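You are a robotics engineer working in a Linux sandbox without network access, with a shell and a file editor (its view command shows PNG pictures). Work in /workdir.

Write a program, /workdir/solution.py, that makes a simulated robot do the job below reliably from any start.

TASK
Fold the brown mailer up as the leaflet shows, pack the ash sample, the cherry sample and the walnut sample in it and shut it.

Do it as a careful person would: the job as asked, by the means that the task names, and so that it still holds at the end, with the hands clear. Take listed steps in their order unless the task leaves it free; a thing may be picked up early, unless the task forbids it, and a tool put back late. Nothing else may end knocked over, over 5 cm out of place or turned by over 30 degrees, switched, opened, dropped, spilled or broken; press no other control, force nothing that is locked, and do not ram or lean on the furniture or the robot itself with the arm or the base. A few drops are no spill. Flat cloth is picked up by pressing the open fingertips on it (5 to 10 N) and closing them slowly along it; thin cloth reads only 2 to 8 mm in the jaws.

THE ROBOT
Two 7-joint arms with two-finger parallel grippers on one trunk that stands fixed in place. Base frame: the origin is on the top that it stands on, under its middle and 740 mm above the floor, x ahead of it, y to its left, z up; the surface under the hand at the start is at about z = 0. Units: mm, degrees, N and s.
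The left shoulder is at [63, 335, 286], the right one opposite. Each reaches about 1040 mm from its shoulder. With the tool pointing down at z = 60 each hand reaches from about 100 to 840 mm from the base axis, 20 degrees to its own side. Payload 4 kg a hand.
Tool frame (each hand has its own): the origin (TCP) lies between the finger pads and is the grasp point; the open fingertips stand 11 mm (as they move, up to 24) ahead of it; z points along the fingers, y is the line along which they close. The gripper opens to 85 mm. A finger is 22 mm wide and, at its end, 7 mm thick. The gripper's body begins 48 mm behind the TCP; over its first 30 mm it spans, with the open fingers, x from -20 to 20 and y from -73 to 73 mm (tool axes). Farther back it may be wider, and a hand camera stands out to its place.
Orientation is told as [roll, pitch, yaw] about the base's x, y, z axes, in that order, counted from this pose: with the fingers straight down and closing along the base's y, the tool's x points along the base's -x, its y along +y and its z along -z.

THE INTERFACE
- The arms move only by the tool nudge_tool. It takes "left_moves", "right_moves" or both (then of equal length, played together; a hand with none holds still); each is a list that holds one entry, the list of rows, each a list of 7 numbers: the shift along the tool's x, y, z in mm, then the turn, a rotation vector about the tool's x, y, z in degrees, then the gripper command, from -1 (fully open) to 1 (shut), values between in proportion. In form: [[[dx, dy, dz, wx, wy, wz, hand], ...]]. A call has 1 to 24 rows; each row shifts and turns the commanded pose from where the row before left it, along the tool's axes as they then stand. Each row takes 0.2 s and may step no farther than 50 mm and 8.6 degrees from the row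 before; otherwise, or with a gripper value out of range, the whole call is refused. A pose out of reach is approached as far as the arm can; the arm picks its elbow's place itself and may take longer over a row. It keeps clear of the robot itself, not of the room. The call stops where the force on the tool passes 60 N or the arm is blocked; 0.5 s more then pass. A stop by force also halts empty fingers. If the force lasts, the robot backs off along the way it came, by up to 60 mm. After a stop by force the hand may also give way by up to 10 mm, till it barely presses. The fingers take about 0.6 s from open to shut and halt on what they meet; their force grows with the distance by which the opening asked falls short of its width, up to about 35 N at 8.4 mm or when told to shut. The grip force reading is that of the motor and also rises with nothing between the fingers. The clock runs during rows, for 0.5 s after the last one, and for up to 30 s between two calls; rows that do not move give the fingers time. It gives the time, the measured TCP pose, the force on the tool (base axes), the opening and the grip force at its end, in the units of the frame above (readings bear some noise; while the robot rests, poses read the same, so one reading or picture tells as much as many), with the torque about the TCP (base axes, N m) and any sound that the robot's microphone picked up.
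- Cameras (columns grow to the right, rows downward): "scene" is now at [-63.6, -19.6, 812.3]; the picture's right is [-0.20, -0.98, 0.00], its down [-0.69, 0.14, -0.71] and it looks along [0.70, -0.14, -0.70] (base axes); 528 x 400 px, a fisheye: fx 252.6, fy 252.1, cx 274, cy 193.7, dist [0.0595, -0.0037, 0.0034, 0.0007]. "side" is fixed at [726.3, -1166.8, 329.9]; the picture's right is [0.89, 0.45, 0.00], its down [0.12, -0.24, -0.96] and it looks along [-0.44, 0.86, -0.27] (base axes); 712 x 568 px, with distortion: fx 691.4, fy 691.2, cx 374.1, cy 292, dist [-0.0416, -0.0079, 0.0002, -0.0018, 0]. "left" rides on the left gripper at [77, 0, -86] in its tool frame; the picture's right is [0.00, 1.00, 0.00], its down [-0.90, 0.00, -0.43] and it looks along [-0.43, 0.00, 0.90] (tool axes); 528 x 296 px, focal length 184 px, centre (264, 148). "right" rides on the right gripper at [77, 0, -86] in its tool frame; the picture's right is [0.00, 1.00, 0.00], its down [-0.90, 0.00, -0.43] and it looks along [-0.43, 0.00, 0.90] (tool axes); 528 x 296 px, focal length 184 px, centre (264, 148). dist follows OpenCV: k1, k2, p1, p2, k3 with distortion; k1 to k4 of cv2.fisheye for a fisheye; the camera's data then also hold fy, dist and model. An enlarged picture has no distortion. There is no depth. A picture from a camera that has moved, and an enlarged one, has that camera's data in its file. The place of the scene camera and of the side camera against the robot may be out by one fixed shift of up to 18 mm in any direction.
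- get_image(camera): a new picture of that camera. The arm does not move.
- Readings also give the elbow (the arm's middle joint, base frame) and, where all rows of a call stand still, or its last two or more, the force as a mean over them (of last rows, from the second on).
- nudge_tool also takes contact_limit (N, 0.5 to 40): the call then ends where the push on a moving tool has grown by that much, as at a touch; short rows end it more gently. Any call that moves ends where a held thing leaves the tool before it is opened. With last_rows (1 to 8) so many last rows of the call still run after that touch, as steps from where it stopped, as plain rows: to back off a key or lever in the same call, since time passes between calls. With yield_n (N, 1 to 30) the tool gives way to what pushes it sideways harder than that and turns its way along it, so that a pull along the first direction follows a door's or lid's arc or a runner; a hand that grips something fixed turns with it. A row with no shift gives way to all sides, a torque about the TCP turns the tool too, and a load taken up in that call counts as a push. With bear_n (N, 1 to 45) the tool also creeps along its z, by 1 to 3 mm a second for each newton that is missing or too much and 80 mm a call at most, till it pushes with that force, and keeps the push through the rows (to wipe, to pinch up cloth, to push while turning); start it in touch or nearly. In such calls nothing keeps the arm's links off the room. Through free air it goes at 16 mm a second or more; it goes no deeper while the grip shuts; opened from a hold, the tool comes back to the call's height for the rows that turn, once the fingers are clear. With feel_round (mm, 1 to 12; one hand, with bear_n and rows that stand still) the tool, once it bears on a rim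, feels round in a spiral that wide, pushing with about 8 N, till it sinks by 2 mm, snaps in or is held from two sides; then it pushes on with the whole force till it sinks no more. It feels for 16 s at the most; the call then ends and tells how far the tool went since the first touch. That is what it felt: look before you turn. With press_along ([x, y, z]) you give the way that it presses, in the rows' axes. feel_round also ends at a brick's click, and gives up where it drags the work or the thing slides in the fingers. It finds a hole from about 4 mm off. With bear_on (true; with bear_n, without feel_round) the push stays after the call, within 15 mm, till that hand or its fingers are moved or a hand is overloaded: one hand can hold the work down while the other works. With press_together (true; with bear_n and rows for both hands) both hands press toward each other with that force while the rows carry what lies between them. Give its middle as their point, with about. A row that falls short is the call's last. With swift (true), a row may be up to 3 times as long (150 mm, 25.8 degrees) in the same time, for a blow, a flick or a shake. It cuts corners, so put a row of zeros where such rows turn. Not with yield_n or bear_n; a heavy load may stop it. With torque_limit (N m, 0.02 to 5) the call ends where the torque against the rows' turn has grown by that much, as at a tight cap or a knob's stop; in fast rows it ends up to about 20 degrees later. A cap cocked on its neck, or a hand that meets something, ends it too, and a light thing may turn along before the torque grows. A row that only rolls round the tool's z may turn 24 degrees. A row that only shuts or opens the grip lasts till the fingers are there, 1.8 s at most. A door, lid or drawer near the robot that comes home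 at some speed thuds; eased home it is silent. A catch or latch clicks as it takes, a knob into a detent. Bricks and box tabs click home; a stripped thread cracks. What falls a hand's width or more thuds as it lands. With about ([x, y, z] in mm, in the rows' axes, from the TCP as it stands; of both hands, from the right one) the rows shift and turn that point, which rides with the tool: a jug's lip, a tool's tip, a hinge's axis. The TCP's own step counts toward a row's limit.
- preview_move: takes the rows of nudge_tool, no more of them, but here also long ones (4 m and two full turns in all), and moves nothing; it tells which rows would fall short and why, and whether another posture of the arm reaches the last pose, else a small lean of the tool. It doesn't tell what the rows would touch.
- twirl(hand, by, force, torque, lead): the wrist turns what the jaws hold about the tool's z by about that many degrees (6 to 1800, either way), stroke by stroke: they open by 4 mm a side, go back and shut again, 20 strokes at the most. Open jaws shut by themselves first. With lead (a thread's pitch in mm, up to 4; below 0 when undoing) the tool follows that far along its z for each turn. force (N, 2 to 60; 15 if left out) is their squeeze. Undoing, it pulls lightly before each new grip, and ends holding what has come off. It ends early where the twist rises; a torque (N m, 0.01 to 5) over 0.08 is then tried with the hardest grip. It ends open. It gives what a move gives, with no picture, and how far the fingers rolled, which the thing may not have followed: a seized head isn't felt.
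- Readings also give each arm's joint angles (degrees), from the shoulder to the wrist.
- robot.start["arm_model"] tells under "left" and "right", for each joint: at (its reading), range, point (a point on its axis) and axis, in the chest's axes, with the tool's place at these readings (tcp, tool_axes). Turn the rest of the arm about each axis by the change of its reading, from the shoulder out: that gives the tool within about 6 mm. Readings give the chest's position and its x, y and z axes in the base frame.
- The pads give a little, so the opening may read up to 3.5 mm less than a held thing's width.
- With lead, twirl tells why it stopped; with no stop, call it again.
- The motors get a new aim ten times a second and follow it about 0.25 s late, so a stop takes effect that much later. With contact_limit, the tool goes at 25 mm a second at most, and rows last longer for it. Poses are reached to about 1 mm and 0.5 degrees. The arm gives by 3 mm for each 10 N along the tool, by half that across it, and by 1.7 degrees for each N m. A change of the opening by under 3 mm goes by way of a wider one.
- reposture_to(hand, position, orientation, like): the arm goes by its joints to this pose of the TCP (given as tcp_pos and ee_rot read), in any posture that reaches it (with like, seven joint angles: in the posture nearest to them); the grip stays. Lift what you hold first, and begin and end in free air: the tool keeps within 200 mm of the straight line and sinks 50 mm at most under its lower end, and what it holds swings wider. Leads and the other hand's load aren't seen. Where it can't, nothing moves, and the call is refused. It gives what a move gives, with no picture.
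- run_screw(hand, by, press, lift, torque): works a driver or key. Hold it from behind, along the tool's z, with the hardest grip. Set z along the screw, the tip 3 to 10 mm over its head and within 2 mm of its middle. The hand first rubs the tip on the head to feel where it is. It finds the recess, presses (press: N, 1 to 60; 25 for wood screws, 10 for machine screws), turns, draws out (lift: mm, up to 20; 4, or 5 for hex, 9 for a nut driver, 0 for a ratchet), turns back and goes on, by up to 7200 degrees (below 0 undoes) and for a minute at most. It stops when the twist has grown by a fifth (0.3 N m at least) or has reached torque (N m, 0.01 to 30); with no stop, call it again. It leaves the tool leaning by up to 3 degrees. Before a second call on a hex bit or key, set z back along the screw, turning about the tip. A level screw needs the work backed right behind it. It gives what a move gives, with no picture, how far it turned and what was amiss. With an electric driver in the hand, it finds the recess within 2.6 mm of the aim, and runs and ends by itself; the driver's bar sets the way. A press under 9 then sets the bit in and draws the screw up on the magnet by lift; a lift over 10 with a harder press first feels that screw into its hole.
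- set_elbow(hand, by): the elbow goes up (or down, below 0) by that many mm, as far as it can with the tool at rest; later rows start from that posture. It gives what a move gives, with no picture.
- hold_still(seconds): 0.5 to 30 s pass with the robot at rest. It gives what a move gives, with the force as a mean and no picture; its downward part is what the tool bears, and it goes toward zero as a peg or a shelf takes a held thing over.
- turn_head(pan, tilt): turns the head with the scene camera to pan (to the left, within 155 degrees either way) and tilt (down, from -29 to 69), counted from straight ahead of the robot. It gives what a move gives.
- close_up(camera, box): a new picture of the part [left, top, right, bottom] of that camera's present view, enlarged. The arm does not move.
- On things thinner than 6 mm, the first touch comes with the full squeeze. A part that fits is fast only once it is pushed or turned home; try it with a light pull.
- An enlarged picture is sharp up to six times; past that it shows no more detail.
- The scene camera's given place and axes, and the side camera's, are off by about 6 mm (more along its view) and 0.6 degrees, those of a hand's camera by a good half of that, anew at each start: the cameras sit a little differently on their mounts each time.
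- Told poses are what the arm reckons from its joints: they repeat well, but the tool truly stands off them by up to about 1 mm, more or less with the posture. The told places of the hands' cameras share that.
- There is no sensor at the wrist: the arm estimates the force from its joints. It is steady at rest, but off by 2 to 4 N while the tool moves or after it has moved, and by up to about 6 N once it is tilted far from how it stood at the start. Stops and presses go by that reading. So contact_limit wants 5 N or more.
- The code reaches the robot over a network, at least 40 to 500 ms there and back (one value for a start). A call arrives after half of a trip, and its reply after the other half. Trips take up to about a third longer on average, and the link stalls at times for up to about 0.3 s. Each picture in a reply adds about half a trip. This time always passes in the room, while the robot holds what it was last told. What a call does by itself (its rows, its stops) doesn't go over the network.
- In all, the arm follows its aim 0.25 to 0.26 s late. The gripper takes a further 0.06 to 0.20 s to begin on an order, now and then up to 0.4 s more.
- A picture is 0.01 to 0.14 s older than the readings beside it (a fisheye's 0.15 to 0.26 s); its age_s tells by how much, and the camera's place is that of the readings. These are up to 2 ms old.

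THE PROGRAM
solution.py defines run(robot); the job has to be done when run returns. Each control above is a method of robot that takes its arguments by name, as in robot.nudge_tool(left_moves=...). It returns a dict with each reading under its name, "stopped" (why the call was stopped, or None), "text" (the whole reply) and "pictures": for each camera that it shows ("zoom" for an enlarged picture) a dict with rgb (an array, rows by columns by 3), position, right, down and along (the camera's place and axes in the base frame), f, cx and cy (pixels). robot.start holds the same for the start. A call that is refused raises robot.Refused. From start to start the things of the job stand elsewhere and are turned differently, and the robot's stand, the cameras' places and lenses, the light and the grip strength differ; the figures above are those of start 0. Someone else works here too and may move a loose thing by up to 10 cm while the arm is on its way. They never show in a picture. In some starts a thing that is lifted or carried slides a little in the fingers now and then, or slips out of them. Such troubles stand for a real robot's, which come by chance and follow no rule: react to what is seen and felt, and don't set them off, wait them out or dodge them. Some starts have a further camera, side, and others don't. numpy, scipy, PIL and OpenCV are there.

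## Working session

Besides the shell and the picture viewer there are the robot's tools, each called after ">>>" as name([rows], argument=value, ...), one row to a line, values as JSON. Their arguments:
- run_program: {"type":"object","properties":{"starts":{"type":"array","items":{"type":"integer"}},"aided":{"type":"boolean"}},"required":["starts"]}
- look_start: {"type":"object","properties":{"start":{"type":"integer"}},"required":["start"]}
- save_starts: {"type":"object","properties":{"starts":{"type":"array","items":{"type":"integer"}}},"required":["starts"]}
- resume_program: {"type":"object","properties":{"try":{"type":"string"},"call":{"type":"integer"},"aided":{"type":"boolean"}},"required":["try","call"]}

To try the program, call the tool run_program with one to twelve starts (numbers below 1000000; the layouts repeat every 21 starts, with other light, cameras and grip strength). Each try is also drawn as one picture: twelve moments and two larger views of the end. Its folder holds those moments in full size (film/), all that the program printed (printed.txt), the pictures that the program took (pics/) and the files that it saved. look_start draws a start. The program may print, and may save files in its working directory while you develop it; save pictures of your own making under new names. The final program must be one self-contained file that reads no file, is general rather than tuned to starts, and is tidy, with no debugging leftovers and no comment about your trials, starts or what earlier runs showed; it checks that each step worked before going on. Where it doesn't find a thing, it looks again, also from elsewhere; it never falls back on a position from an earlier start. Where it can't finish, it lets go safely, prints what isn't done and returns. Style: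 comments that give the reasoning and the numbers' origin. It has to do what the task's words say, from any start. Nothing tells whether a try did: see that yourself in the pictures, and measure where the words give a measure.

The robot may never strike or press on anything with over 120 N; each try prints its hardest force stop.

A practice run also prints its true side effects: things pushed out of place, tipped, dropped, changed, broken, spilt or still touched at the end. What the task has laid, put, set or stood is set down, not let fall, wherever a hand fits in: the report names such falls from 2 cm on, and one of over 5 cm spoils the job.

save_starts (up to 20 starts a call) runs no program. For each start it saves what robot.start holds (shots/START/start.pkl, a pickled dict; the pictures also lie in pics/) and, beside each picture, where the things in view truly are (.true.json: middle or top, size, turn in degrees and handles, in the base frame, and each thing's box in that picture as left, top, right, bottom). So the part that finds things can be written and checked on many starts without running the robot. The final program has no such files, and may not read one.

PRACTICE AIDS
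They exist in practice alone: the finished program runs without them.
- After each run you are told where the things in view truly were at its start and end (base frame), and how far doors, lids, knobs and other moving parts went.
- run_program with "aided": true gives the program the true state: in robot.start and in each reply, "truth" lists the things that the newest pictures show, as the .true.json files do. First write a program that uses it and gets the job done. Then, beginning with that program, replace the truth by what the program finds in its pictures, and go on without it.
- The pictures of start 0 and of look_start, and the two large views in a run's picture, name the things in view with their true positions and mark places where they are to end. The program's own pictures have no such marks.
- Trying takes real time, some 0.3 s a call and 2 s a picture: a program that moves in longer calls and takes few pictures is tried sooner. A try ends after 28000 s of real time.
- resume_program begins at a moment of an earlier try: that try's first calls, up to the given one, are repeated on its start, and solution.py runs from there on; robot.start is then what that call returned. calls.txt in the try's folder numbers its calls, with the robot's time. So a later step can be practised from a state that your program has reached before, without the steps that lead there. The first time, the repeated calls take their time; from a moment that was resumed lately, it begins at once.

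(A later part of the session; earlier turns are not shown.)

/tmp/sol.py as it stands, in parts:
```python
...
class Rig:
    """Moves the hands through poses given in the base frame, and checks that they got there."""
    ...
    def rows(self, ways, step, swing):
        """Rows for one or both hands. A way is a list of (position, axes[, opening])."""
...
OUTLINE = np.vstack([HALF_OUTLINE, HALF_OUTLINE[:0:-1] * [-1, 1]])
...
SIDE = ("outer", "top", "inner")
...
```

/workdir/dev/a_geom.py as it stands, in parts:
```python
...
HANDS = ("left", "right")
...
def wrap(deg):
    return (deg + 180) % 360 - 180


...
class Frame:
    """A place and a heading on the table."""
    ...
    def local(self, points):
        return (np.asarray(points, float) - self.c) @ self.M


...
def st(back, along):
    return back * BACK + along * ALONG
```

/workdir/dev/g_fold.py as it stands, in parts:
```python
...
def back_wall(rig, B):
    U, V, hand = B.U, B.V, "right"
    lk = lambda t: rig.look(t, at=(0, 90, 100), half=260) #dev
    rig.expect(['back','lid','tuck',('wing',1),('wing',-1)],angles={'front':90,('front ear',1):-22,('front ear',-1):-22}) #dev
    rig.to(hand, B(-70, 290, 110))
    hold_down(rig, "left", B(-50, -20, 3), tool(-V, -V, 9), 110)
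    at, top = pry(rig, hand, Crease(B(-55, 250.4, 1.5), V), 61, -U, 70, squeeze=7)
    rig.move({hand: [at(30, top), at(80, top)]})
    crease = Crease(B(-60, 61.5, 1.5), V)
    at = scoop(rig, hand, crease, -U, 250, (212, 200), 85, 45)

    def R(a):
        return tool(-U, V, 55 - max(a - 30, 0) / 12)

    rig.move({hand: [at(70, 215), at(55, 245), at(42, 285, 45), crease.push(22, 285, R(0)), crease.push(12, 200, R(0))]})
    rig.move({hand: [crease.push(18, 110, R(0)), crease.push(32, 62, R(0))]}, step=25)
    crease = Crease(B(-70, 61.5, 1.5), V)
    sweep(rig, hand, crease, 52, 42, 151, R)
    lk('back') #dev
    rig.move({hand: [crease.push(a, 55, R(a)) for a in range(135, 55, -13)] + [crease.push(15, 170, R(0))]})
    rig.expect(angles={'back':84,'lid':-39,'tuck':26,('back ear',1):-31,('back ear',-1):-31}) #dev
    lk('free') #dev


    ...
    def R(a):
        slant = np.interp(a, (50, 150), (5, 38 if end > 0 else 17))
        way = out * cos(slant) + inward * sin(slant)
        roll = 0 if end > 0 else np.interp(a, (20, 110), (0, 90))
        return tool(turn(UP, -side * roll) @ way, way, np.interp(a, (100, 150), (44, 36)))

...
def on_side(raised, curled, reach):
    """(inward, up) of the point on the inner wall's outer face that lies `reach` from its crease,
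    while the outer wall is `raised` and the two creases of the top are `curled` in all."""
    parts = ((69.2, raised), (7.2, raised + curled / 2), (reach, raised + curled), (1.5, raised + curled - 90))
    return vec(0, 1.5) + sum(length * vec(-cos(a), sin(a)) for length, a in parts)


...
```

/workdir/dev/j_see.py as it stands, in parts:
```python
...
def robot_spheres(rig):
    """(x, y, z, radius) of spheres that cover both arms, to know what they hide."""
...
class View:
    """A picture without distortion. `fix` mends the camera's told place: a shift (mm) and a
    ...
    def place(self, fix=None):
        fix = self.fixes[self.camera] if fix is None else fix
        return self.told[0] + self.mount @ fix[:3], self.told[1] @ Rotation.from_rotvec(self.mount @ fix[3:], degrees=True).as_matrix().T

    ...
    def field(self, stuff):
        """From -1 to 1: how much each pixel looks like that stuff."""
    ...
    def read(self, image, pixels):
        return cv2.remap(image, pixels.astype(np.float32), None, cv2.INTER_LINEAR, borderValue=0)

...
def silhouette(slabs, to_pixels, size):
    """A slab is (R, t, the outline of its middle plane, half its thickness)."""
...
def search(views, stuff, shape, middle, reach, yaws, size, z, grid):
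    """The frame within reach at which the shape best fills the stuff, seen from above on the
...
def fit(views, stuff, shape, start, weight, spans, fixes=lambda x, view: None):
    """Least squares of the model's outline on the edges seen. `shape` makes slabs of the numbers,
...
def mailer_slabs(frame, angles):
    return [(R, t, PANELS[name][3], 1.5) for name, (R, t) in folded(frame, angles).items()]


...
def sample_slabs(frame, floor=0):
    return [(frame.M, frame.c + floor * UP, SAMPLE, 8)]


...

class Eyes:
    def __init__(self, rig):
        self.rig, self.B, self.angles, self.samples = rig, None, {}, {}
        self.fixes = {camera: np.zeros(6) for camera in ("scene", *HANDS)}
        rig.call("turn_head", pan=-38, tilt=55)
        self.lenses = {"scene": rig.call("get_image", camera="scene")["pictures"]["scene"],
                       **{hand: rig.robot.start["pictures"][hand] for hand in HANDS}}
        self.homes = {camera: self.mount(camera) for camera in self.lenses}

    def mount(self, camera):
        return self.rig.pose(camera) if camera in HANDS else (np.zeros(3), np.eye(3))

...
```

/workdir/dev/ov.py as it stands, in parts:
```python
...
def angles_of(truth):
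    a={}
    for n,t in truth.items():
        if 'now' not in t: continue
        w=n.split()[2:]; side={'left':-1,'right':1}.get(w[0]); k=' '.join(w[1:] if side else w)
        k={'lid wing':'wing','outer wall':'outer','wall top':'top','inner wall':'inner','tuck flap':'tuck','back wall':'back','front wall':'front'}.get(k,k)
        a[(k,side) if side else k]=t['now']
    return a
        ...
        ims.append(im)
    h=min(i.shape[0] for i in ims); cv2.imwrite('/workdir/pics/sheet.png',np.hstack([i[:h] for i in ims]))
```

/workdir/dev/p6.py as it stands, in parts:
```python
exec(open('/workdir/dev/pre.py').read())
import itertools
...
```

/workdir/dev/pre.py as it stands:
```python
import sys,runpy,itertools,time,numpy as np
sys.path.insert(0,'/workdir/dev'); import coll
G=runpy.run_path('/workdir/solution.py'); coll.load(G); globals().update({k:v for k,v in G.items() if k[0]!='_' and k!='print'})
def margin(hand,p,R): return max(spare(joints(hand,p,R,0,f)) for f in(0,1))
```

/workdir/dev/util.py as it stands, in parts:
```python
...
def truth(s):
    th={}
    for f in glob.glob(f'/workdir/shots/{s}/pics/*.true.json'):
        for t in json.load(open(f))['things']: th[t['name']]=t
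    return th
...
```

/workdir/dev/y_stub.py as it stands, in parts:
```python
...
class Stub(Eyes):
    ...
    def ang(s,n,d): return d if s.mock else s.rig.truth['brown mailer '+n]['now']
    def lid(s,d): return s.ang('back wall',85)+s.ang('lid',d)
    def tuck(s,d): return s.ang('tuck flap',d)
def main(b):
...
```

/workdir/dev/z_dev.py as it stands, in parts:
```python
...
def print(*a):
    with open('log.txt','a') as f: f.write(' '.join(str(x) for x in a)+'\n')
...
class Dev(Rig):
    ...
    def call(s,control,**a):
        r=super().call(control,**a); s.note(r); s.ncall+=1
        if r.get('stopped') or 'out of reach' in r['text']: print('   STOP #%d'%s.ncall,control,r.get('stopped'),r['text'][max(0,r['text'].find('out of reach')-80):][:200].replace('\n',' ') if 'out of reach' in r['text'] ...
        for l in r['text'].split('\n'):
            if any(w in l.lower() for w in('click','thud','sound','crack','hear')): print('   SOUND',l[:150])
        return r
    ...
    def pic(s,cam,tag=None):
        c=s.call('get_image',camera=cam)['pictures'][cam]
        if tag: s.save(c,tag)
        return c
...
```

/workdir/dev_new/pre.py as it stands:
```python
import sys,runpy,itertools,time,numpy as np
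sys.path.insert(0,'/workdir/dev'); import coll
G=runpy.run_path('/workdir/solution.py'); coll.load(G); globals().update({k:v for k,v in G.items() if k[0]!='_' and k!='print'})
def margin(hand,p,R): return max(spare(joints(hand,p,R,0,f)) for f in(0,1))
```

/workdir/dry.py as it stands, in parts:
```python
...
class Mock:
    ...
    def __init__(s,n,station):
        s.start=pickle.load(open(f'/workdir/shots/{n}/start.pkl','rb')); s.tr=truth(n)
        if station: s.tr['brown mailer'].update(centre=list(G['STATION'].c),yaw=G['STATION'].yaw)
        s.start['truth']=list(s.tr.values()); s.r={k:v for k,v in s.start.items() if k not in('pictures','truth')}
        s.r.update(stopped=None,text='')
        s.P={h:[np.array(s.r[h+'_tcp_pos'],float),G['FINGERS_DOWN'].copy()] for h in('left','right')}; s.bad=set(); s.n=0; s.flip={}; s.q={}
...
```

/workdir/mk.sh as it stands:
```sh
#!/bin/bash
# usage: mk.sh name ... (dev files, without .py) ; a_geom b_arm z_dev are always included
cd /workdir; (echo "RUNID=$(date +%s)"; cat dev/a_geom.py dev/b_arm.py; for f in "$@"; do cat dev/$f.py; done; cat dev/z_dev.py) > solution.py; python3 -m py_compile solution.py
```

```bash
cd /workdir && python3 - <<'E'
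s=open('dev/j_see.py').read()
a=s.index('class Eyes:')
head=s[:a]
eyes='''def corners(slabs):
    return np.vstack([t + outline @ R.T for R, t, outline, _ in slabs])


def agreement(views, stuff, slabs):
    """How much of the stuff the slabs cover, less what else they cover, in square mm."""
    total, middle = 0, corners(slabs).mean(0)
    for view in views:
        covered = (silhouette(slabs, view.pixels, view.size) * view.field(stuff) * view.seen).sum()
        total += covered * (np.linalg.norm(view.place()[0] - middle) / view.f) ** 2
    return total


CAMERAS = ("scene", *HANDS)


class Eyes:
    def __init__(self, rig):
        self.rig, self.B, self.angles, self.samples = rig, None, {}, {}
        self.fixes = {camera: np.zeros(6) for camera in CAMERAS}
        self.known = np.diag(np.repeat([12, .7, 3.5, .4, 3.5, .4], 3) ** -2.)
        rig.call("turn_head", pan=-38, tilt=55)
        self.lenses = {"scene": rig.call("get_image", camera="scene")["pictures"]["scene"],
                       **{hand: rig.robot.start["pictures"][hand] for hand in HANDS}}
        self.homes = {camera: self.mount(camera) for camera in self.lenses}
'''
b=s.index('    def mount(self, camera)')
rest=s[b:]
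more='''
    def views(self, points, margin):
        views = [self.view("scene", points, margin)] + [self.view(hand) for hand in HANDS]
        return [view for view in views if view and view.usable]

    def find_blank(self, views):
        """The first sight. The scene camera may be 3 cm out, so it searches by itself."""
        found = {}
        for by_scene in (True, False):
            some = [view for view in views if (view.camera == "scene") == by_scene]
            found[by_scene] = search(some, "card", lambda F: mailer_slabs(F, {}), st(0, 440), 250, range(0, 360, 5), 340, 3, 6)
        (S, sure), (H, _) = found[True], found[False]
        if np.linalg.norm(S.c - H.c) < 50 and abs(wrap(S.yaw - H.yaw)) < 12:
            self.fixes["scene"][:3] += H.c - S.c
            return H
        return S

    def blank(self, guess=None):
        """Finds the flat blank. Being large and well known, it also tells how the cameras truly sit."""
        views = self.views(*((guess.out(np.c_[OUTLINE, OUTLINE[:, 0] * 0]), 45) if guess else (st(0, 440)[None], 480)))
        if guess is None:
            guess = self.find_blank(views)
        start = np.r_[guess.c[:2], guess.yaw, np.concatenate([self.fixes[camera] for camera in CAMERAS])]
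        x, covariance, share, count = fit(views, "card", lambda x: mailer_slabs(Frame(x, x[2]), {}), start,
                                          block_diag(np.eye(3) / 20 ** 2, self.known), (14, 8, 4, 3),
                                          lambda x, view: x[3:].reshape(3, 6)[CAMERAS.index(view.camera)])
        self.fixes.update(zip(CAMERAS, x[3:].reshape(3, 6)))
        self.known = np.linalg.inv(covariance[3:, 3:])
        self.B = Frame(x, x[2])
        self.report = share, count, np.sqrt(np.diag(covariance)[:3]) #dev
        return self.B

    def mailer(self, guess=None, changed={}):
        guess, angles = guess or self.B, {**self.angles, **changed}
        views = self.views(corners(mailer_slabs(guess, angles)), 45)
        loose = [name for name in angles if name[0] not in SIDE and not (name[0].endswith("ear") and angles[name] > 45)]
        spread = np.r_[8, 8, 4, [8 if name in changed else 2.5 for name in loose]]

        def shape(x):
            return mailer_slabs(Frame(x, x[2]), {**angles, **dict(zip(loose, x[3:]))})

        x, covariance, share, count = fit(views, "card", shape, np.r_[guess.c[:2], guess.yaw, [angles[name] for name in loose]],
                                          np.diag(spread ** -2.), (12, 7, 4, 3))
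        self.B, self.angles = Frame(x, x[2]), {**angles, **dict(zip(loose, x[3:]))}
        self.report = share, count, np.sqrt(np.diag(covariance)[:3]) #dev
        return self.B
'''
open('dev/j_see.py','w').write(head+eyes+'\n'+rest.rstrip('\n')+'\n'+more)
E
cat > dev/replay.py <<'E'
import pickle,glob,os,cv2
exec(open('/workdir/dev/pre.py').read())
class FR:
    pose=Rig.pose; width=Rig.width
class Rep(Eyes):
    def __init__(s):
        s.B,s.angles,s.samples=None,{},{}
        s.fixes={c:np.zeros(6) for c in CAMERAS}; s.known=np.diag(np.repeat([12,.7,3.5,.4,3.5,.4],3)**-2.)
    def load(s,f):
        s.d=pickle.load(open(f,'rb')); s.truth=s.d['truth']; s.vs=[]
        for p in s.d['pics']:
            r=FR(); r.now=p['now']; s.rig=r; pic=dict(p['pic'],rgb=cv2.imdecode(np.frombuffer(p['png'],np.uint8),1))
            v=View(pic,p['camera'],s.mount(p['camera'])[1],robot_spheres(r),s.fixes); v.rgb=pic['rgb']; s.vs.append(v)
    def views(s,*a): return [v for v in s.vs if v.usable]
    def true(s):
        t=s.truth['brown mailer']; return Frame(t['centre'],t['yaw'])
NAMES={'front':'front wall','back':'back wall','lid':'lid','tuck':'tuck flap'}
for sd,n in((1,'right'),(-1,'left')):
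    for a,b in(('front ear','front ear'),('back ear','back ear'),('wing','lid wing'),('outer','outer wall'),('top','wall top'),('inner','inner wall')): NAMES[a,sd]=n+' '+b
def tang(truth): return {k:truth['brown mailer '+n]['now'] for k,n in NAMES.items() if 'brown mailer '+n in truth}
def draw(e,slabs,tag=''):
    out=[]
    for v in e.vs:
        im=v.rgb.copy(); im[v.seen<.5]//=2
        m=silhouette(slabs,v.pixels,v.size); cv2.drawContours(im,cv2.findContours(m,cv2.RETR_LIST,cv2.CHAIN_APPROX_NONE)[0],-1,(0,255,0),1)
        k=300/im.shape[0]; im=cv2.resize(im,None,fx=k,fy=k,interpolation=cv2.INTER_AREA); cv2.putText(im,tag+' '+v.camera,(3,14),0,.5,(255,255,0),1); out.append(im)
    return np.hstack(out)
def sheet(rows,f='/workdir/pics/sheet.png'):
    W=max(r.shape[1] for r in rows); cv2.imwrite(f,np.vstack([np.pad(r,((0,0),(0,W-r.shape[1]),(0,0))) for r in rows])[...,::-1])
E
cat > dev/t1.py <<'E'
exec(open('/workdir/dev/replay.py').read())
def CH(tag,n):
    side=-1 if n==0 else 1
    return {'front':{'front':85,('front ear',1):-7,('front ear',-1):-7},'back':{'back':83,'lid':-39,'tuck':24,('back ear',1):-26,('back ear',-1):-26},
     'ear':{('back ear',side):90,'back':80 if n==0 else 84},'ears':{('front ear',side):90,'front':79 if n==0 else 84},'rolled':{('outer',side):90,('top',side):10,('inner',side):127},
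     'locked':{('top',side):85,('inner',side):95,'front':84,'back':84},'started':{('wing',-1):51,'lid':-38},'wing':{('wing',-1):90,'lid':-8},'started2':{('wing',1):51,'lid':-15},
     'wing2':{('wing',1):89,'lid':-8},'tuck':{'tuck':53,'lid':-20},'end':{'lid':95,'tuck':84}}.get(tag,{})
for run in sys.argv[1:]:
    if not run.startswith('runs'): continue
    e=Rep(); seen={}; rows=[]; print(run); rng=np.random.default_rng(0)
    for f in sorted(glob.glob(run+'/v*.pkl')):
        tag=os.path.basename(f)[4:-4]
        if tag.startswith('sample'): continue
        e.load(f); T=e.true(); n=seen.get(tag,0); seen[tag]=n+1; t0=time.time()
        G_=Frame(T.c+rng.normal(size=3)*3,T.yaw+rng.normal()*1)
        if tag in('first','second','third','parked','stroke','station'): B=e.blank(None if tag=='first' else G_)
        else: B=e.mailer(G_,CH(tag,n))
        ta=tang(e.truth); d=T.local(B.c)
        print(f'{tag:12s} {d[0]:5.1f} {d[1]:5.1f} {wrap(B.yaw-T.yaw):5.1f} q {e.report[0]:.2f} {e.report[1]:4d} sd',e.report[2],f'{time.time()-t0:.1f}s',' '.join(f"{k}:{a-ta[k]:.0f}" for k,a in e.angles.items() if k in ta and abs(a-ta[k])>3.5))
        if tag=='station': print({k:v.round(1).tolist() for k,v in e.fixes.items()},np.sqrt(np.diag(np.linalg.inv(e.known))))
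        if tag+str(n) in sys.argv: rows.append(draw(e,mailer_slabs(B,e.angles),tag))
    if rows: sheet(rows)
E
./mk.sh c_blank h_model d_steer f_prim g_fold i_shut j_see k_job y_stub; timeout 550 python3 dev/t1.py runs/051_start9 first0 ears0 rolled1 started20 tuck0
```

```text
runs/051_start9
first         -0.6  -1.0  -0.4 q 0.91  388 sd [2.9 2.9 0.3] 0.6s 
second         0.4  -0.5  -0.4 q 0.91  384 sd [0.6 0.8 0.3] 0.1s 
third          0.6  -0.3  -0.4 q 0.94  309 sd [0.7 0.8 0.2] 0.1s 
parked         0.4  -0.4  -0.4 q 0.95  402 sd [0.5 0.7 0.2] 0.1s 
stroke         0.3  -0.3  -0.1 q 0.86  237 sd [0.6 0.7 0.1] 0.1s 
stroke         0.1   0.1   0.1 q 0.91  276 sd [0.6 0.6 0.1] 0.1s 
stroke         0.4   0.7  -0.1 q 0.92  274 sd [0.6 0.6 0.1] 0.1s 
stroke        -0.5   0.3  -0.1 q 0.91  277 sd [0.6 0.6 0.1] 0.1s 
stroke        -0.6   0.7  -0.2 q 0.84  251 sd [0.6 0.6 0.1] 0.1s 
station       -0.8   0.4  -0.1 q 0.91  418 sd [0.5 0.5 0.1] 0.1s 
{'scene': [-9.4, 3.9, -17.3, -1.0, 0.0, -0.2], 'left': [-0.5, 0.6, 3.6, 0.2, -0.1, -0.3], 'right': [2.9, 1.1, -1.7, -0.0, 0.1, 0.2]} [2.  2.  2.3 0.1 0.2 0.1 0.8 0.7 0.5 0.1 0.1 0.1 0.6 0.7 0.3 0.1 0.1 0.1]
front         -0.9  -0.4   0.4 q 0.92  299 sd [0.4 0.3 0.1] 0.1s 
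back           0.3   0.4   0.5 q 0.92  329 sd [0.4 0.3 0.1] 0.1s ('back ear', 1):25
held          -0.4   0.1  -0.4 q 0.94  260 sd [0.5 0.4 0.1] 0.1s 
ear           -0.5   0.6  -0.4 q 0.95  215 sd [0.5 0.4 0.1] 0.1s 
ears          -0.4   0.3  -0.4 q 0.86  229 sd [0.5 0.4 0.1] 0.1s 
rolled         0.6   0.3  -0.2 q 0.94  234 sd [0.4 0.4 0.1] 0.1s 
locked         0.2  -0.6   0.2 q 0.92  253 sd [0.4 0.3 0.1] 0.1s 
station2      -0.8   0.8  -0.1 q 0.86  350 sd [0.5 0.4 0.1] 0.1s 
held2         -1.7   1.2  -0.3 q 0.90  244 sd [0.7 0.5 0.2] 0.1s 
ear           -1.2   0.4  -0.3 q 0.92  198 sd [0.7 0.5 0.2] 0.1s 
ears          -0.9  -1.6   0.6 q 0.91  235 sd [0.3 0.4 0.2] 0.1s 
rolled        -0.2  -0.6   0.6 q 0.91  158 sd [0.4 0.5 0.3] 0.1s 
locked        -0.8   0.4   0.0 q 0.97  147 sd [0.9 0.6 0.2] 0.1s 
open          -1.1  -1.2  -0.0 q 0.96  384 sd [0.3 0.3 0.1] 0.1s ('top', 1):4
over          -0.7  -1.4   0.0 q 0.98  426 sd [0.3 0.3 0.1] 0.1s ('top', 1):4
packed        -0.7  -1.5   0.2 q 0.98  423 sd [0.3 0.3 0.1] 0.1s lid:4 ('top', 1):4
over          -1.0  -1.3   0.1 q 1.00  433 sd [0.3 0.3 0.1] 0.1s lid:4 ('top', 1):4
packed        -0.6  -2.6   0.1 q 0.95  471 sd [0.2 0.2 0.1] 0.1s lid:4 ('top', 1):4
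over          -0.9  -3.9   0.0 q 0.88  433 sd [0.3 0.2 0.1] 0.1s front:4 back:-4 lid:5 ('top', 1):4
packed        -0.6  -2.4   0.1 q 0.95  462 sd [0.2 0.2 0.1] 0.1s back:-4 lid:5 ('top', 1):4
taken         -0.2  -1.7   0.1 q 0.94  316 sd [0.4 0.4 0.2] 0.1s lid:4 ('top', 1):4 ('inner', 1):-4
slid          -1.0  -0.6   0.2 q 0.97  324 sd [0.4 0.3 0.2] 0.1s lid:4 ('top', 1):4 ('inner', 1):-4
started       -0.7  -0.7   0.1 q 0.97  368 sd [0.4 0.3 0.2] 0.1s ('top', 1):4 ('inner', 1):-5
wing          -0.5  -0.2   0.0 q 0.93  399 sd [0.3 0.4 0.2] 0.1s ('top', 1):5 ('inner', 1):-5
loose         -0.6  -0.5   0.1 q 0.99  503 sd [0.3 0.2 0.1] 0.1s ('top', 1):6 ('inner', 1):-5
taken2        -0.8  -0.9   0.1 q 0.97  350 sd [0.3 0.3 0.2] 0.1s ('top', 1):6 ('inner', 1):-5
wingstation    1.5  -1.3   0.5 q 0.90  379 sd [0.4 0.6 0.2] 0.1s ('top', 1):6 ('inner', 1):-5
started2      -0.1  -0.9   0.0 q 0.94  368 sd [0.3 0.4 0.2] 0.1s ('top', 1):6 ('inner', 1):-5
wing2          1.2  -1.8   0.2 q 0.91  340 sd [0.3 0.6 0.2] 0.1s ('top', 1):6 ('inner', 1):-5
station3      -0.7  -1.2  -0.3 q 0.90  460 sd [0.3 0.3 0.2] 0.1s ('top', -1):4 ('inner', -1):-4 ('top', 1):6 ('inner', 1):-5
before        -0.3  -0.9  -0.2 q 0.93  566 sd [0.3 0.3 0.2] 0.1s ('top', -1):4 ('inner', -1):-4 ('top', 1):6 ('inner', 1):-5
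anchored      -0.0  -0.3   0.5 q 0.90  479 sd [0.4 0.3 0.2] 0.1s ('top', -1):4 ('inner', -1):-4 ('top', 1):6 ('inner', 1):-5
tuck          -0.5  -0.8   0.3 q 0.89  382 sd [0.4 0.3 0.1] 0.1s ('top', -1):4 ('inner', -1):-4 ('top', 1):6 ('inner', 1):-5
end           -0.7  -1.6   0.4 q 0.99  620 sd [0.3 0.2 0.1] 0.1s ('top', -1):4 ('inner', -1):-4 ('top', 1):6 ('inner', 1):-5
```

```bash
cd /workdir && timeout 550 python3 dev/t1.py runs/051_start16 runs/051_start{2,4,6,10} runs/048_start* | sed -E "s/\('(top|inner)', -?1\):-?[0-9]+//g" | awk '{ if (NF<3 || $1 ~ /^\{/ || ($2>1.7||$2<-1.7||$3>1.7||$3<-1.7||$4>.8||$4<-.8||$6<.82 || $0 ~ /:/)) print }' | cut -c1-210;  timeout 550 python3 dev/t1.py runs/051_start9 first0 ears0 rolled1 over2 tuck0 >/dev/null
```

```text
runs/051_start16
first         -2.7  -1.7   0.2 q 0.96  433 sd [2.9 2.9 0.3] 0.6s 
{'scene': [-1.1, -4.0, -15.2, 0.2, 0.0, -1.1], 'left': [0.3, 0.7, -5.7, -0.2, 0.2, 0.3], 'right': [3.6, 1.8, -4.8, 0.2, 0.0, -0.1]} [1.8 1.9 2.4 0.1 0.1 0.1 0.8 0.7 0.5 0.1 0.1 0.1 0.6 0.7 0.4 0.1 0.1 0.1]
back           0.2  -0.6  -0.2 q 0.89  330 sd [0.4 0.3 0.1] 0.1s ('back ear', 1):26
end            0.2  -0.1   0.5 q 0.98  604 sd [0.3 0.2 0.1] 0.1s lid:-5   
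runs/051_start2
first          1.3  -4.2   0.8 q 0.95  431 sd [2.8 3.  0.3] 0.6s 
second         1.7  -0.7   0.9 q 0.94  445 sd [1.3 1.2 0.3] 0.1s 
third          1.8  -1.0   0.9 q 0.94  377 sd [1.  1.2 0.2] 0.1s 
parked         1.8  -1.2   0.9 q 0.94  438 sd [0.9 1.  0.2] 0.1s 
{'scene': [16.6, 5.6, -27.7, -0.1, -0.5, 0.0], 'left': [1.1, -1.7, -4.6, 0.2, -0.1, 0.2], 'right': [5.2, 3.2, -4.4, 0.3, 0.0, 0.1]} [1.9 1.9 1.7 0.1 0.1 0.1 0.8 0.7 0.4 0.1 0.1 0.1 0.7 0.8 0.4 0.1 0.1 0.1]
back           0.7   1.1  -0.3 q 0.88  314 sd [0.4 0.3 0.1] 0.1s tuck:5 ('back ear', 1):26
held           1.1   1.1  -0.1 q 0.86  257 sd [0.5 0.3 0.1] 0.1s tuck:4
ear            1.0   0.9  -0.1 q 0.94  240 sd [0.5 0.3 0.1] 0.1s tuck:4
ears           1.1   1.2  -0.1 q 0.92  263 sd [0.5 0.3 0.1] 0.1s tuck:4
rolled         1.0   0.8  -0.0 q 0.92  232 sd [0.4 0.4 0.1] 0.1s tuck:4
runs/051_start4
first          0.4   2.6  -0.2 q 0.94  405 sd [2.9 2.9 0.3] 0.6s 
{'scene': [11.1, -0.6, -4.4, -0.6, -0.3, 0.3], 'left': [2.8, -1.5, -4.9, 0.0, -0.2, -0.1], 'right': [1.0, 0.2, -2.4, 0.2, 0.2, 0.0]} [2.9 2.7 2.1 0.2 0.2 0.2 1.2 1.1 0.7 0.1 0.1 0.2 0.8 1.1 0.5 0.1 0.1 0.2]
back           0.8  -2.1   0.3 q 0.88  340 sd [0.4 0.3 0.1] 0.1s ('back ear', 1):22
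runs/051_start6
first         -2.0  -0.1   0.3 q 0.95  425 sd [2.9 2.8 0.3] 0.6s 
{'scene': [-15.4, -1.0, -10.2, -0.4, 0.3, -0.2], 'left': [0.4, -0.4, 1.8, -0.2, -0.1, 0.1], 'right': [2.0, 2.1, -3.6, 0.0, -0.0, 0.1]} [1.8 2.1 2.5 0.1 0.1 0.1 0.9 0.7 0.6 0.1 0.1 0.1 0.7 0.8 0.4 0.1 0.1 0.1]
back          -0.3  -0.4   0.5 q 0.95  355 sd [0.4 0.3 0.1] 0.1s ('back ear', 1):22
runs/051_start10
first          4.3   2.7  -0.9 q 0.94  391 sd [3.  2.8 0.3] 0.6s 
second         1.6   0.3  -0.9 q 0.92  400 sd [0.6 0.8 0.3] 0.1s 
third          1.7   0.4  -0.9 q 0.93  320 sd [0.7 0.8 0.2] 0.1s 
parked         1.9   0.5  -0.9 q 0.93  393 sd [0.6 0.6 0.2] 0.1s 
stroke         0.9  -1.9   0.1 q 0.84  183 sd [0.8 0.6 0.2] 0.1s 
{'scene': [3.4, -10.0, -11.1, 0.7, 0.3, -0.2], 'left': [-0.4, 1.8, 0.2, 0.0, -0.5, -0.1], 'right': [1.4, 3.5, 3.4, -0.2, -0.0, 0.0]} [2.6 2.8 2.7 0.2 0.2 0.2 1.  0.9 0.5 0.1 0.1 0.2 0.7 0.8 0.3 0.1 0.1 0.2]
back          -1.7  -1.5   0.3 q 0.91  345 sd [0.4 0.3 0.1] 0.1s tuck:4 ('back ear', 1):24
station2      -0.1  -0.6  -0.7 q 0.73  305 sd [0.5 0.4 0.1] 0.1s 
runs/048_start1
first          0.8   4.5   0.3 q 0.91  373 sd [2.9 2.9 0.3] 0.6s 
{'scene': [-2.5, 4.4, -13.1, 0.3, -0.1, 0.6], 'left': [-5.4, 0.2, 8.9, -0.1, 0.0, 0.2], 'right': [0.6, 1.8, 4.4, -0.4, -0.1, -0.0]} [2.  2.1 2.6 0.1 0.2 0.1 0.9 0.7 0.5 0.1 0.1 0.1 0.6 0.7 0.4 0.1 0.1 0.1]
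back          -1.2  -0.5  -0.3 q 0.95  334 sd [0.4 0.3 0.1] 0.1s ('back ear', 1):24
runs/048_start13
first          1.7   2.2   0.5 q 0.97  356 sd [3.  3.  0.3] 0.6s 
{'scene': [-7.6, 11.4, -8.8, -0.3, -0.3, -0.6], 'left': [-4.6, 0.8, 1.4, 0.1, 0.1, -0.4], 'right': [1.3, 3.9, -4.3, 0.1, -0.4, -0.2]} [1.9 2.  1.8 0.1 0.1 0.1 0.8 0.7 0.5 0.1 0.1 0.1 0.6 0.7 0.3 0.1 0.1 0.1]
back          -0.0  -0.2  -0.3 q 0.95  324 sd [0.4 0.3 0.1] 0.1s tuck:4 ('back ear', 1):26
runs/048_start15
stroke        -1.8  -0.3  -0.2 q 0.87  232 sd [0.8 0.7 0.2] 0.1s 
{'scene': [8.6, 9.6, -14.0, -0.0, 0.1, -0.5], 'left': [-1.0, 0.3, 7.7, 0.1, 0.1, -0.4], 'right': [0.5, 0.9, 6.2, 0.3, -0.1, -0.2]} [2.6 2.5 2.2 0.1 0.2 0.2 1.  1.  0.5 0.1 0.1 0.2 0.7 0.9 0.4 0.1 0.1 0.2]
back           0.5  -1.0   0.8 q 0.84  294 sd [0.4 0.5 0.1] 0.1s ('back ear', 1):25
held          -1.0   0.2  -0.5 q 0.77  219 sd [0.5 0.5 0.1] 0.1s 
ear           -0.9   0.3  -0.6 q 0.78  188 sd [0.5 0.4 0.1] 0.1s 
rolled         0.1  -1.6  -0.2 q 0.77  153 sd [0.4 0.5 0.2] 0.1s  
runs/048_start2
first          1.3  -4.3   0.8 q 0.95  431 sd [2.8 3.  0.3] 0.6s 
third          1.5  -1.2   0.9 q 0.94  379 sd [1.  1.2 0.2] 0.1s 
runs/048_start4
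first          0.4   2.6  -0.2 q 0.94  405 sd [2.9 2.9 0.3] 0.6s 
{'scene': [10.4, -0.9, -4.6, -0.6, -0.4, 0.3], 'left': [2.6, -2.0, -4.4, -0.0, -0.2, -0.1], 'right': [1.2, 0.4, -2.3, 0.2, 0.1, -0.0]} [2.9 2.8 2.1 0.2 0.2 0.2 1.2 1.1 0.7 0.1 0.1 0.2 0.8 1.  0.5 0.1 0.1 0.2]
back           1.0  -1.4   0.3 q 0.90  342 sd [0.4 0.4 0.1] 0.1s ('back ear', 1):24 ('back ear', -1):4
runs/048_start9
{'scene': [-9.9, 2.1, -16.0, -0.9, 0.1, -0.1], 'left': [-0.0, 0.9, 3.6, 0.2, -0.2, -0.4], 'right': [2.6, 1.1, -1.9, -0.0, 0.1, 0.1]} [2.3 2.4 2.7 0.2 0.2 0.1 0.9 0.8 0.6 0.1 0.1 0.1 0.6 0.8 0.4 0.1 0.1 0.1]
back          -0.2   0.7   0.0 q 0.91  311 sd [0.4 0.4 0.1] 0.1s ('back ear', 1):28
station2      -1.9   0.4   0.1 q 0.85  354 sd [0.5 0.4 0.1] 0.1s 
rolled        -1.0  -1.4   0.9 q 0.97  188 sd [0.4 0.4 0.2] 0.1s 
```

View /workdir/pics/sheet.png

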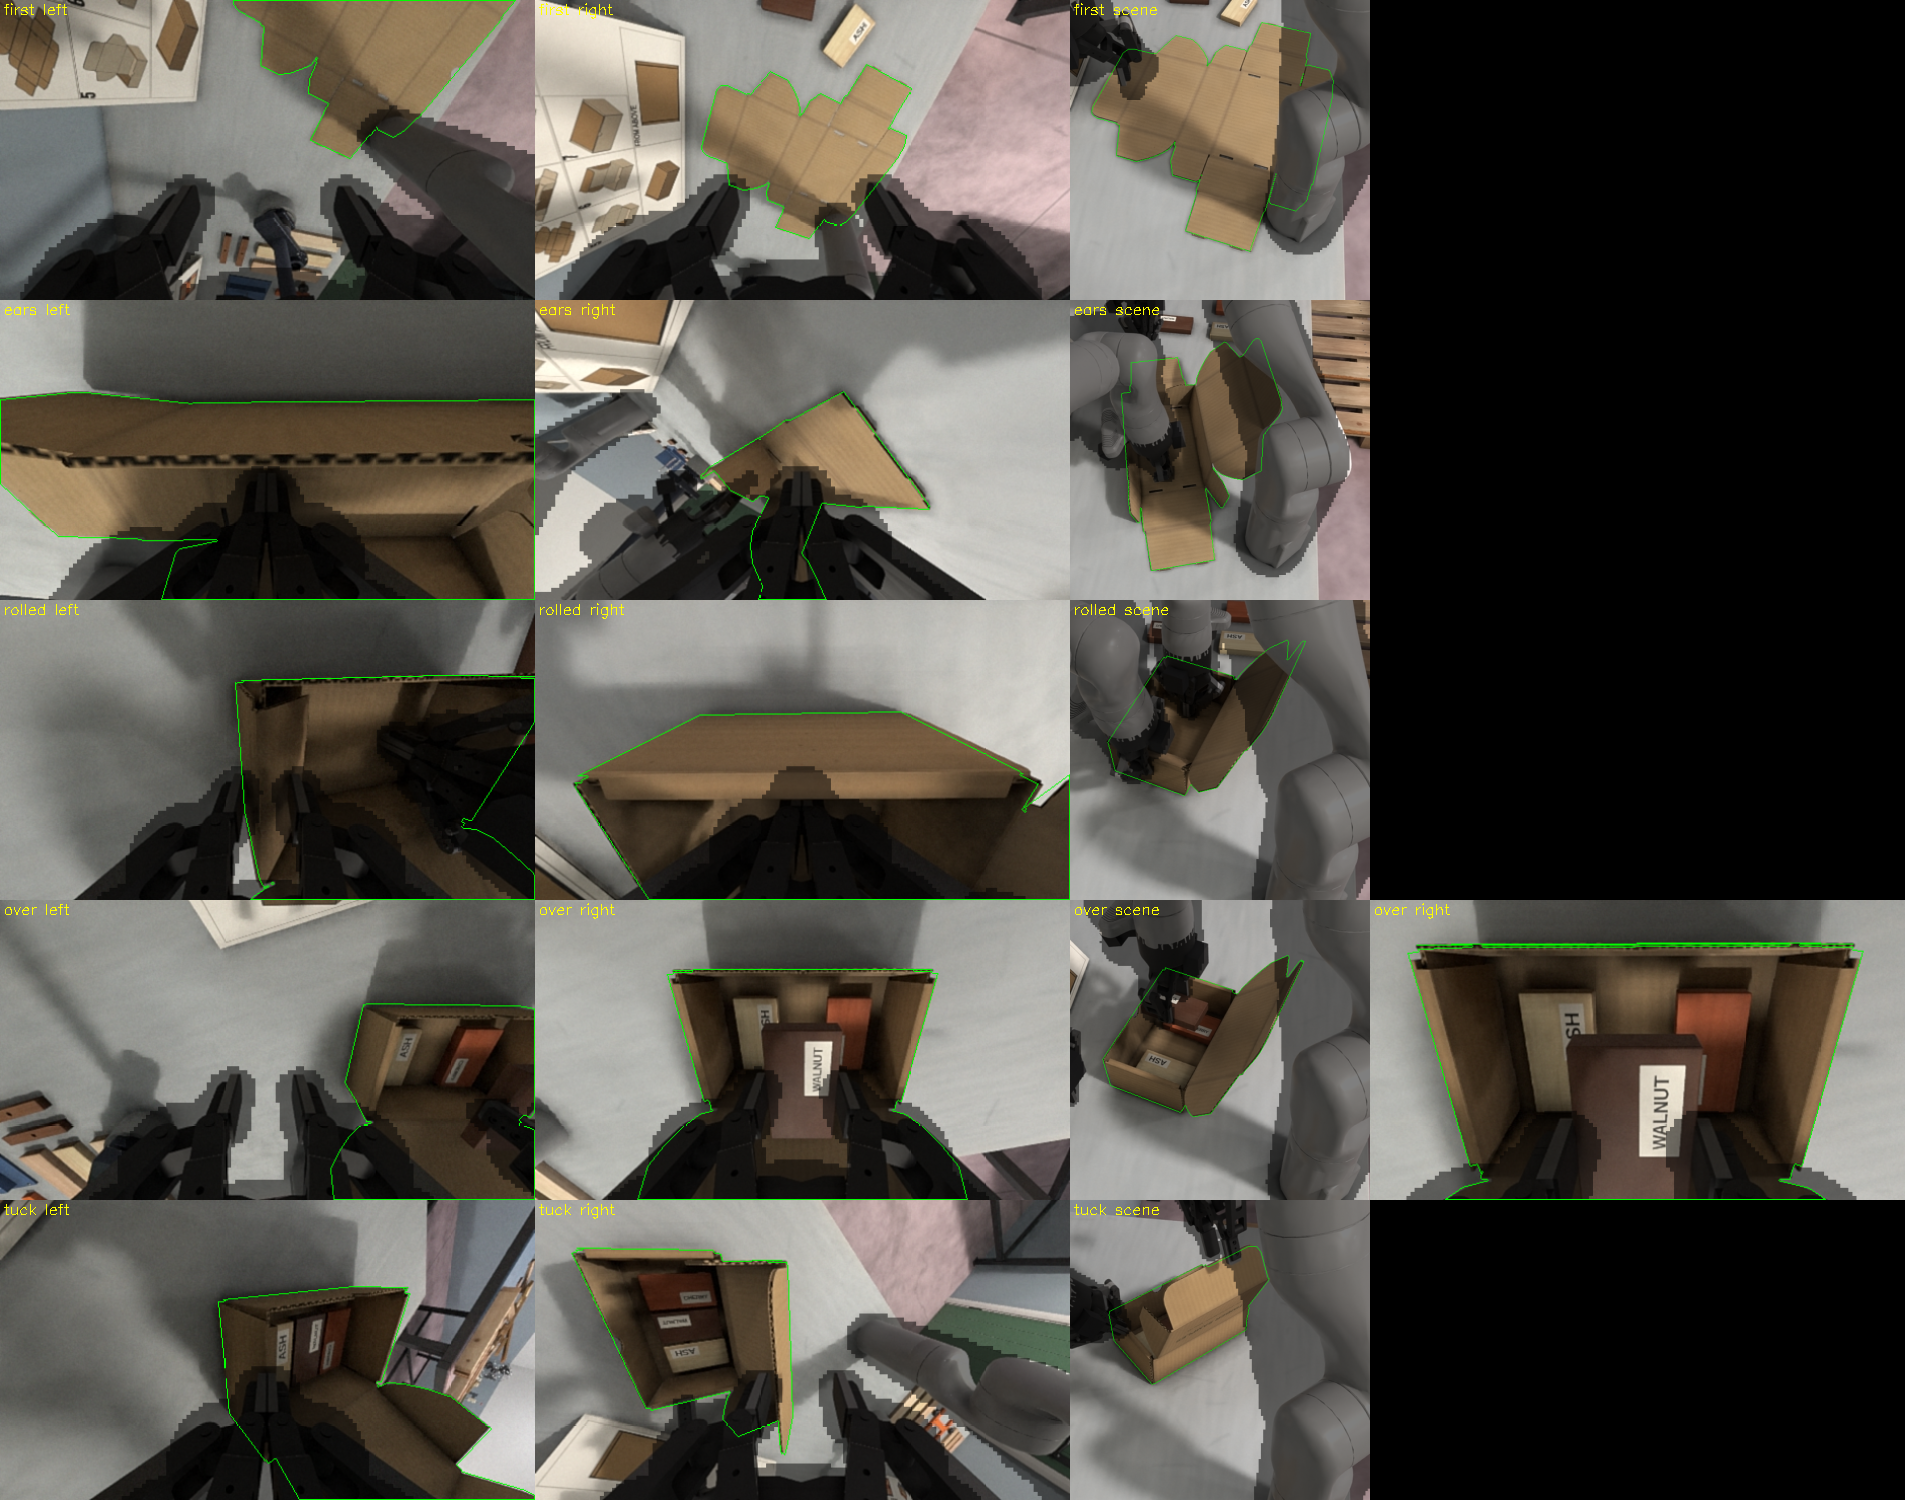

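```bash
cd /workdir && grep -H "sample .* off" runs/*/log.txt | awk '$5>3.5' | cut -c1-120; grep -h "gripped\|^down\|samples" runs/051_start*/log.txt runs/048_start*/log.txt | cut -c1-120 | head -50
```

```text
runs/048_start1/log.txt:   sample walnut off 39.7 160 798
gripped #24 t36 r -34.5 -258.0 26.6 F -0.5 0.7 2.0 w48
down #27 t44 r -22.6 -284.1 26.9 F -0.4 0.5 0.1 w48
gripped #35 t56 r 72.1 -230.9 26.8 F -0.8 0.9 1.7 w48
down #38 t60 r 90.9 -284.4 26.9 F -0.3 1.0 0.9 w48
gripped #46 t71 r 193.7 -249.6 27.4 F -0.3 0.1 0.8 w48
down #49 t79 r 196.8 -256.5 27.6 F 0.5 -0.4 2.2 w48
gripped #24 t36 r 226.2 168.3 26.5 F -0.5 -0.4 2.2 w48
down #27 t41 r 278.7 170.6 26.6 F 0.0 -0.2 2.0 w48
gripped #35 t52 r 185.5 270.8 26.9 F -0.2 -1.0 1.1 w48
down #38 t57 r 240.6 264.1 26.9 F 1.2 1.2 2.3 w48
gripped #248 t472 r -339.0 11.4 26.7 F 0.1 -0.0 0.3 w48
down #257 t483 r 25.9 6.1 29.6 F 0.1 -0.9 4.1 w48
   samples [([54.0, 7.0, 11.0], -90), ([-361.0, -173.0, 8.0], 117), ([-321.0, -88.0, 8.0], 106)]
gripped #271 t503 r -360.6 -173.1 24.4 F 0.1 0.2 2.2 w48
down #280 t514 r -26.5 5.6 28.9 F 0.2 -0.7 3.0 w48
   samples [([54.0, 7.0, 11.0], -90), ([-57.0, 5.0, 11.0], 90), ([-321.0, -88.0, 8.0], 106)]
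gripped #294 t534 r -320.8 -87.7 27.7 F 0.2 -0.5 2.1 w48
down #303 t545 r -0.6 5.3 34.5 F 2.8 -1.2 11.1 w48
   samples [([58.0, 6.0, 11.0], -90), ([-60.0, 6.0, 11.0], 90), ([-1.0, 5.0, 11.0], 90)]
   samples [([59.0, 8.0, 11.0], -90), ([-60.0, 6.0, 11.0], 90), ([-1.0, 6.0, 11.0], 90)]
gripped #24 t36 r 265.8 300.0 26.6 F 0.2 0.2 0.0 w48
down #27 t41 r 378.2 304.3 27.2 F -0.1 -0.7 -0.4 w48
gripped #35 t52 r 221.5 173.0 26.9 F 0.9 -0.4 -0.8 w48
down #38 t56 r 304.6 336.9 27.2 F -0.6 -0.1 -0.1 w48
gripped #46 t67 r 80.0 407.0 26.5 F 0.8 -1.3 0.6 w48
down #49 t72 r 231.5 369.8 26.5 F -0.1 -0.5 0.3 w48
gripped #24 t34 r -70.2 -254.3 26.9 F -0.3 -1.1 -1.1 w48
down #27 t40 r -129.2 -340.1 27.1 F 0.0 -1.1 1.6 w48
gripped #24 t40 r 234.7 189.3 26.5 F -0.8 -0.1 -0.3 w48
down #27 t48 r 251.0 205.9 27.1 F 0.5 0.1 -0.5 w48
gripped #24 t33 r 268.7 112.3 26.6 F 0.7 2.0 1.8 w48
down #27 t39 r 327.7 103.2 26.5 F 0.1 -1.3 0.0 w48
gripped #35 t48 r 277.5 232.8 26.4 F 1.0 -0.7 0.6 w48
down #38 t52 r 313.9 242.6 26.7 F 0.1 0.4 -1.9 w48
gripped #253 t444 r -331.1 21.5 26.3 F -1.7 -0.6 1.3 w48
down #262 t454 r 26.6 4.4 29.7 F -1.9 0.0 -1.0 w48
   samples [([53.0, 6.0, 11.0], -90), ([-422.0, -0.0, 8.0], 108), ([-303.0, -114.0, 8.0], -74)]
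gripped #276 t471 r -421.7 -1.8 26.5 F -0.7 1.4 -0.1 w48
down #285 t483 r -26.0 4.0 29.9 F -1.5 0.2 0.2 w48
   samples [([53.0, 6.0, 11.0], -90), ([-52.0, 6.0, 11.0], 90), ([-303.0, -114.0, 8.0], -74)]
gripped #299 t500 r -303.0 -115.0 28.7 F -1.9 0.5 -0.1 w48
down #308 t510 r -0.0 4.3 39.8 F 2.4 2.9 20.2 w48
   samples [([54.0, 6.0, 11.0], -90), ([-53.0, 7.0, 11.0], 90), ([-0.0, 6.0, 11.0], -90)]
   samples [([53.0, 7.0, 11.0], -89), ([-53.0, 5.0, 11.0], 91), ([1.0, 5.0, 11.0], -89)]
gripped #24 t31 r 236.5 106.6 26.5 F 0.1 0.9 1.7 w48
down #27 t37 r 281.9 115.5 26.7 F 0.1 1.0 1.6 w48
gripped #35 t46 r 195.3 331.6 39.8 F -0.1 2.1 17.0 w0
down #39 t50 r 194.2 332.8 39.8 F -6.1 -3.5 22.6 w0
gripped #24 t33 r 196.8 222.7 26.6 F 0.2 -1.4 -0.4 w48
down #27 t40 r 324.5 222.1 26.6 F 0.2 -1.5 -0.1 w48
```

```bash
cd /workdir && cat > dev/t2.py <<'E'
exec(open('/workdir/dev/replay.py').read())
rows=[]
for run in ('runs/051_start2','runs/048_start15','runs/051_start10'):
    e=Rep()
    for f in sorted(glob.glob(run+'/v*.pkl'))[:4]:
        e.load(f); tag=os.path.basename(f)[4:-4]
        if tag!='samples': e.blank(e.B)
        if tag in('third','samples'): rows.append(draw(e,[s for n in WOODS for s in sample_slabs(Frame(e.truth[n+' sample']['centre'],e.truth[n+' sample']['yaw']))],tag))
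sheet(rows)
E
timeout 100 python3 dev/t2.py
```

```text
(no output)
```

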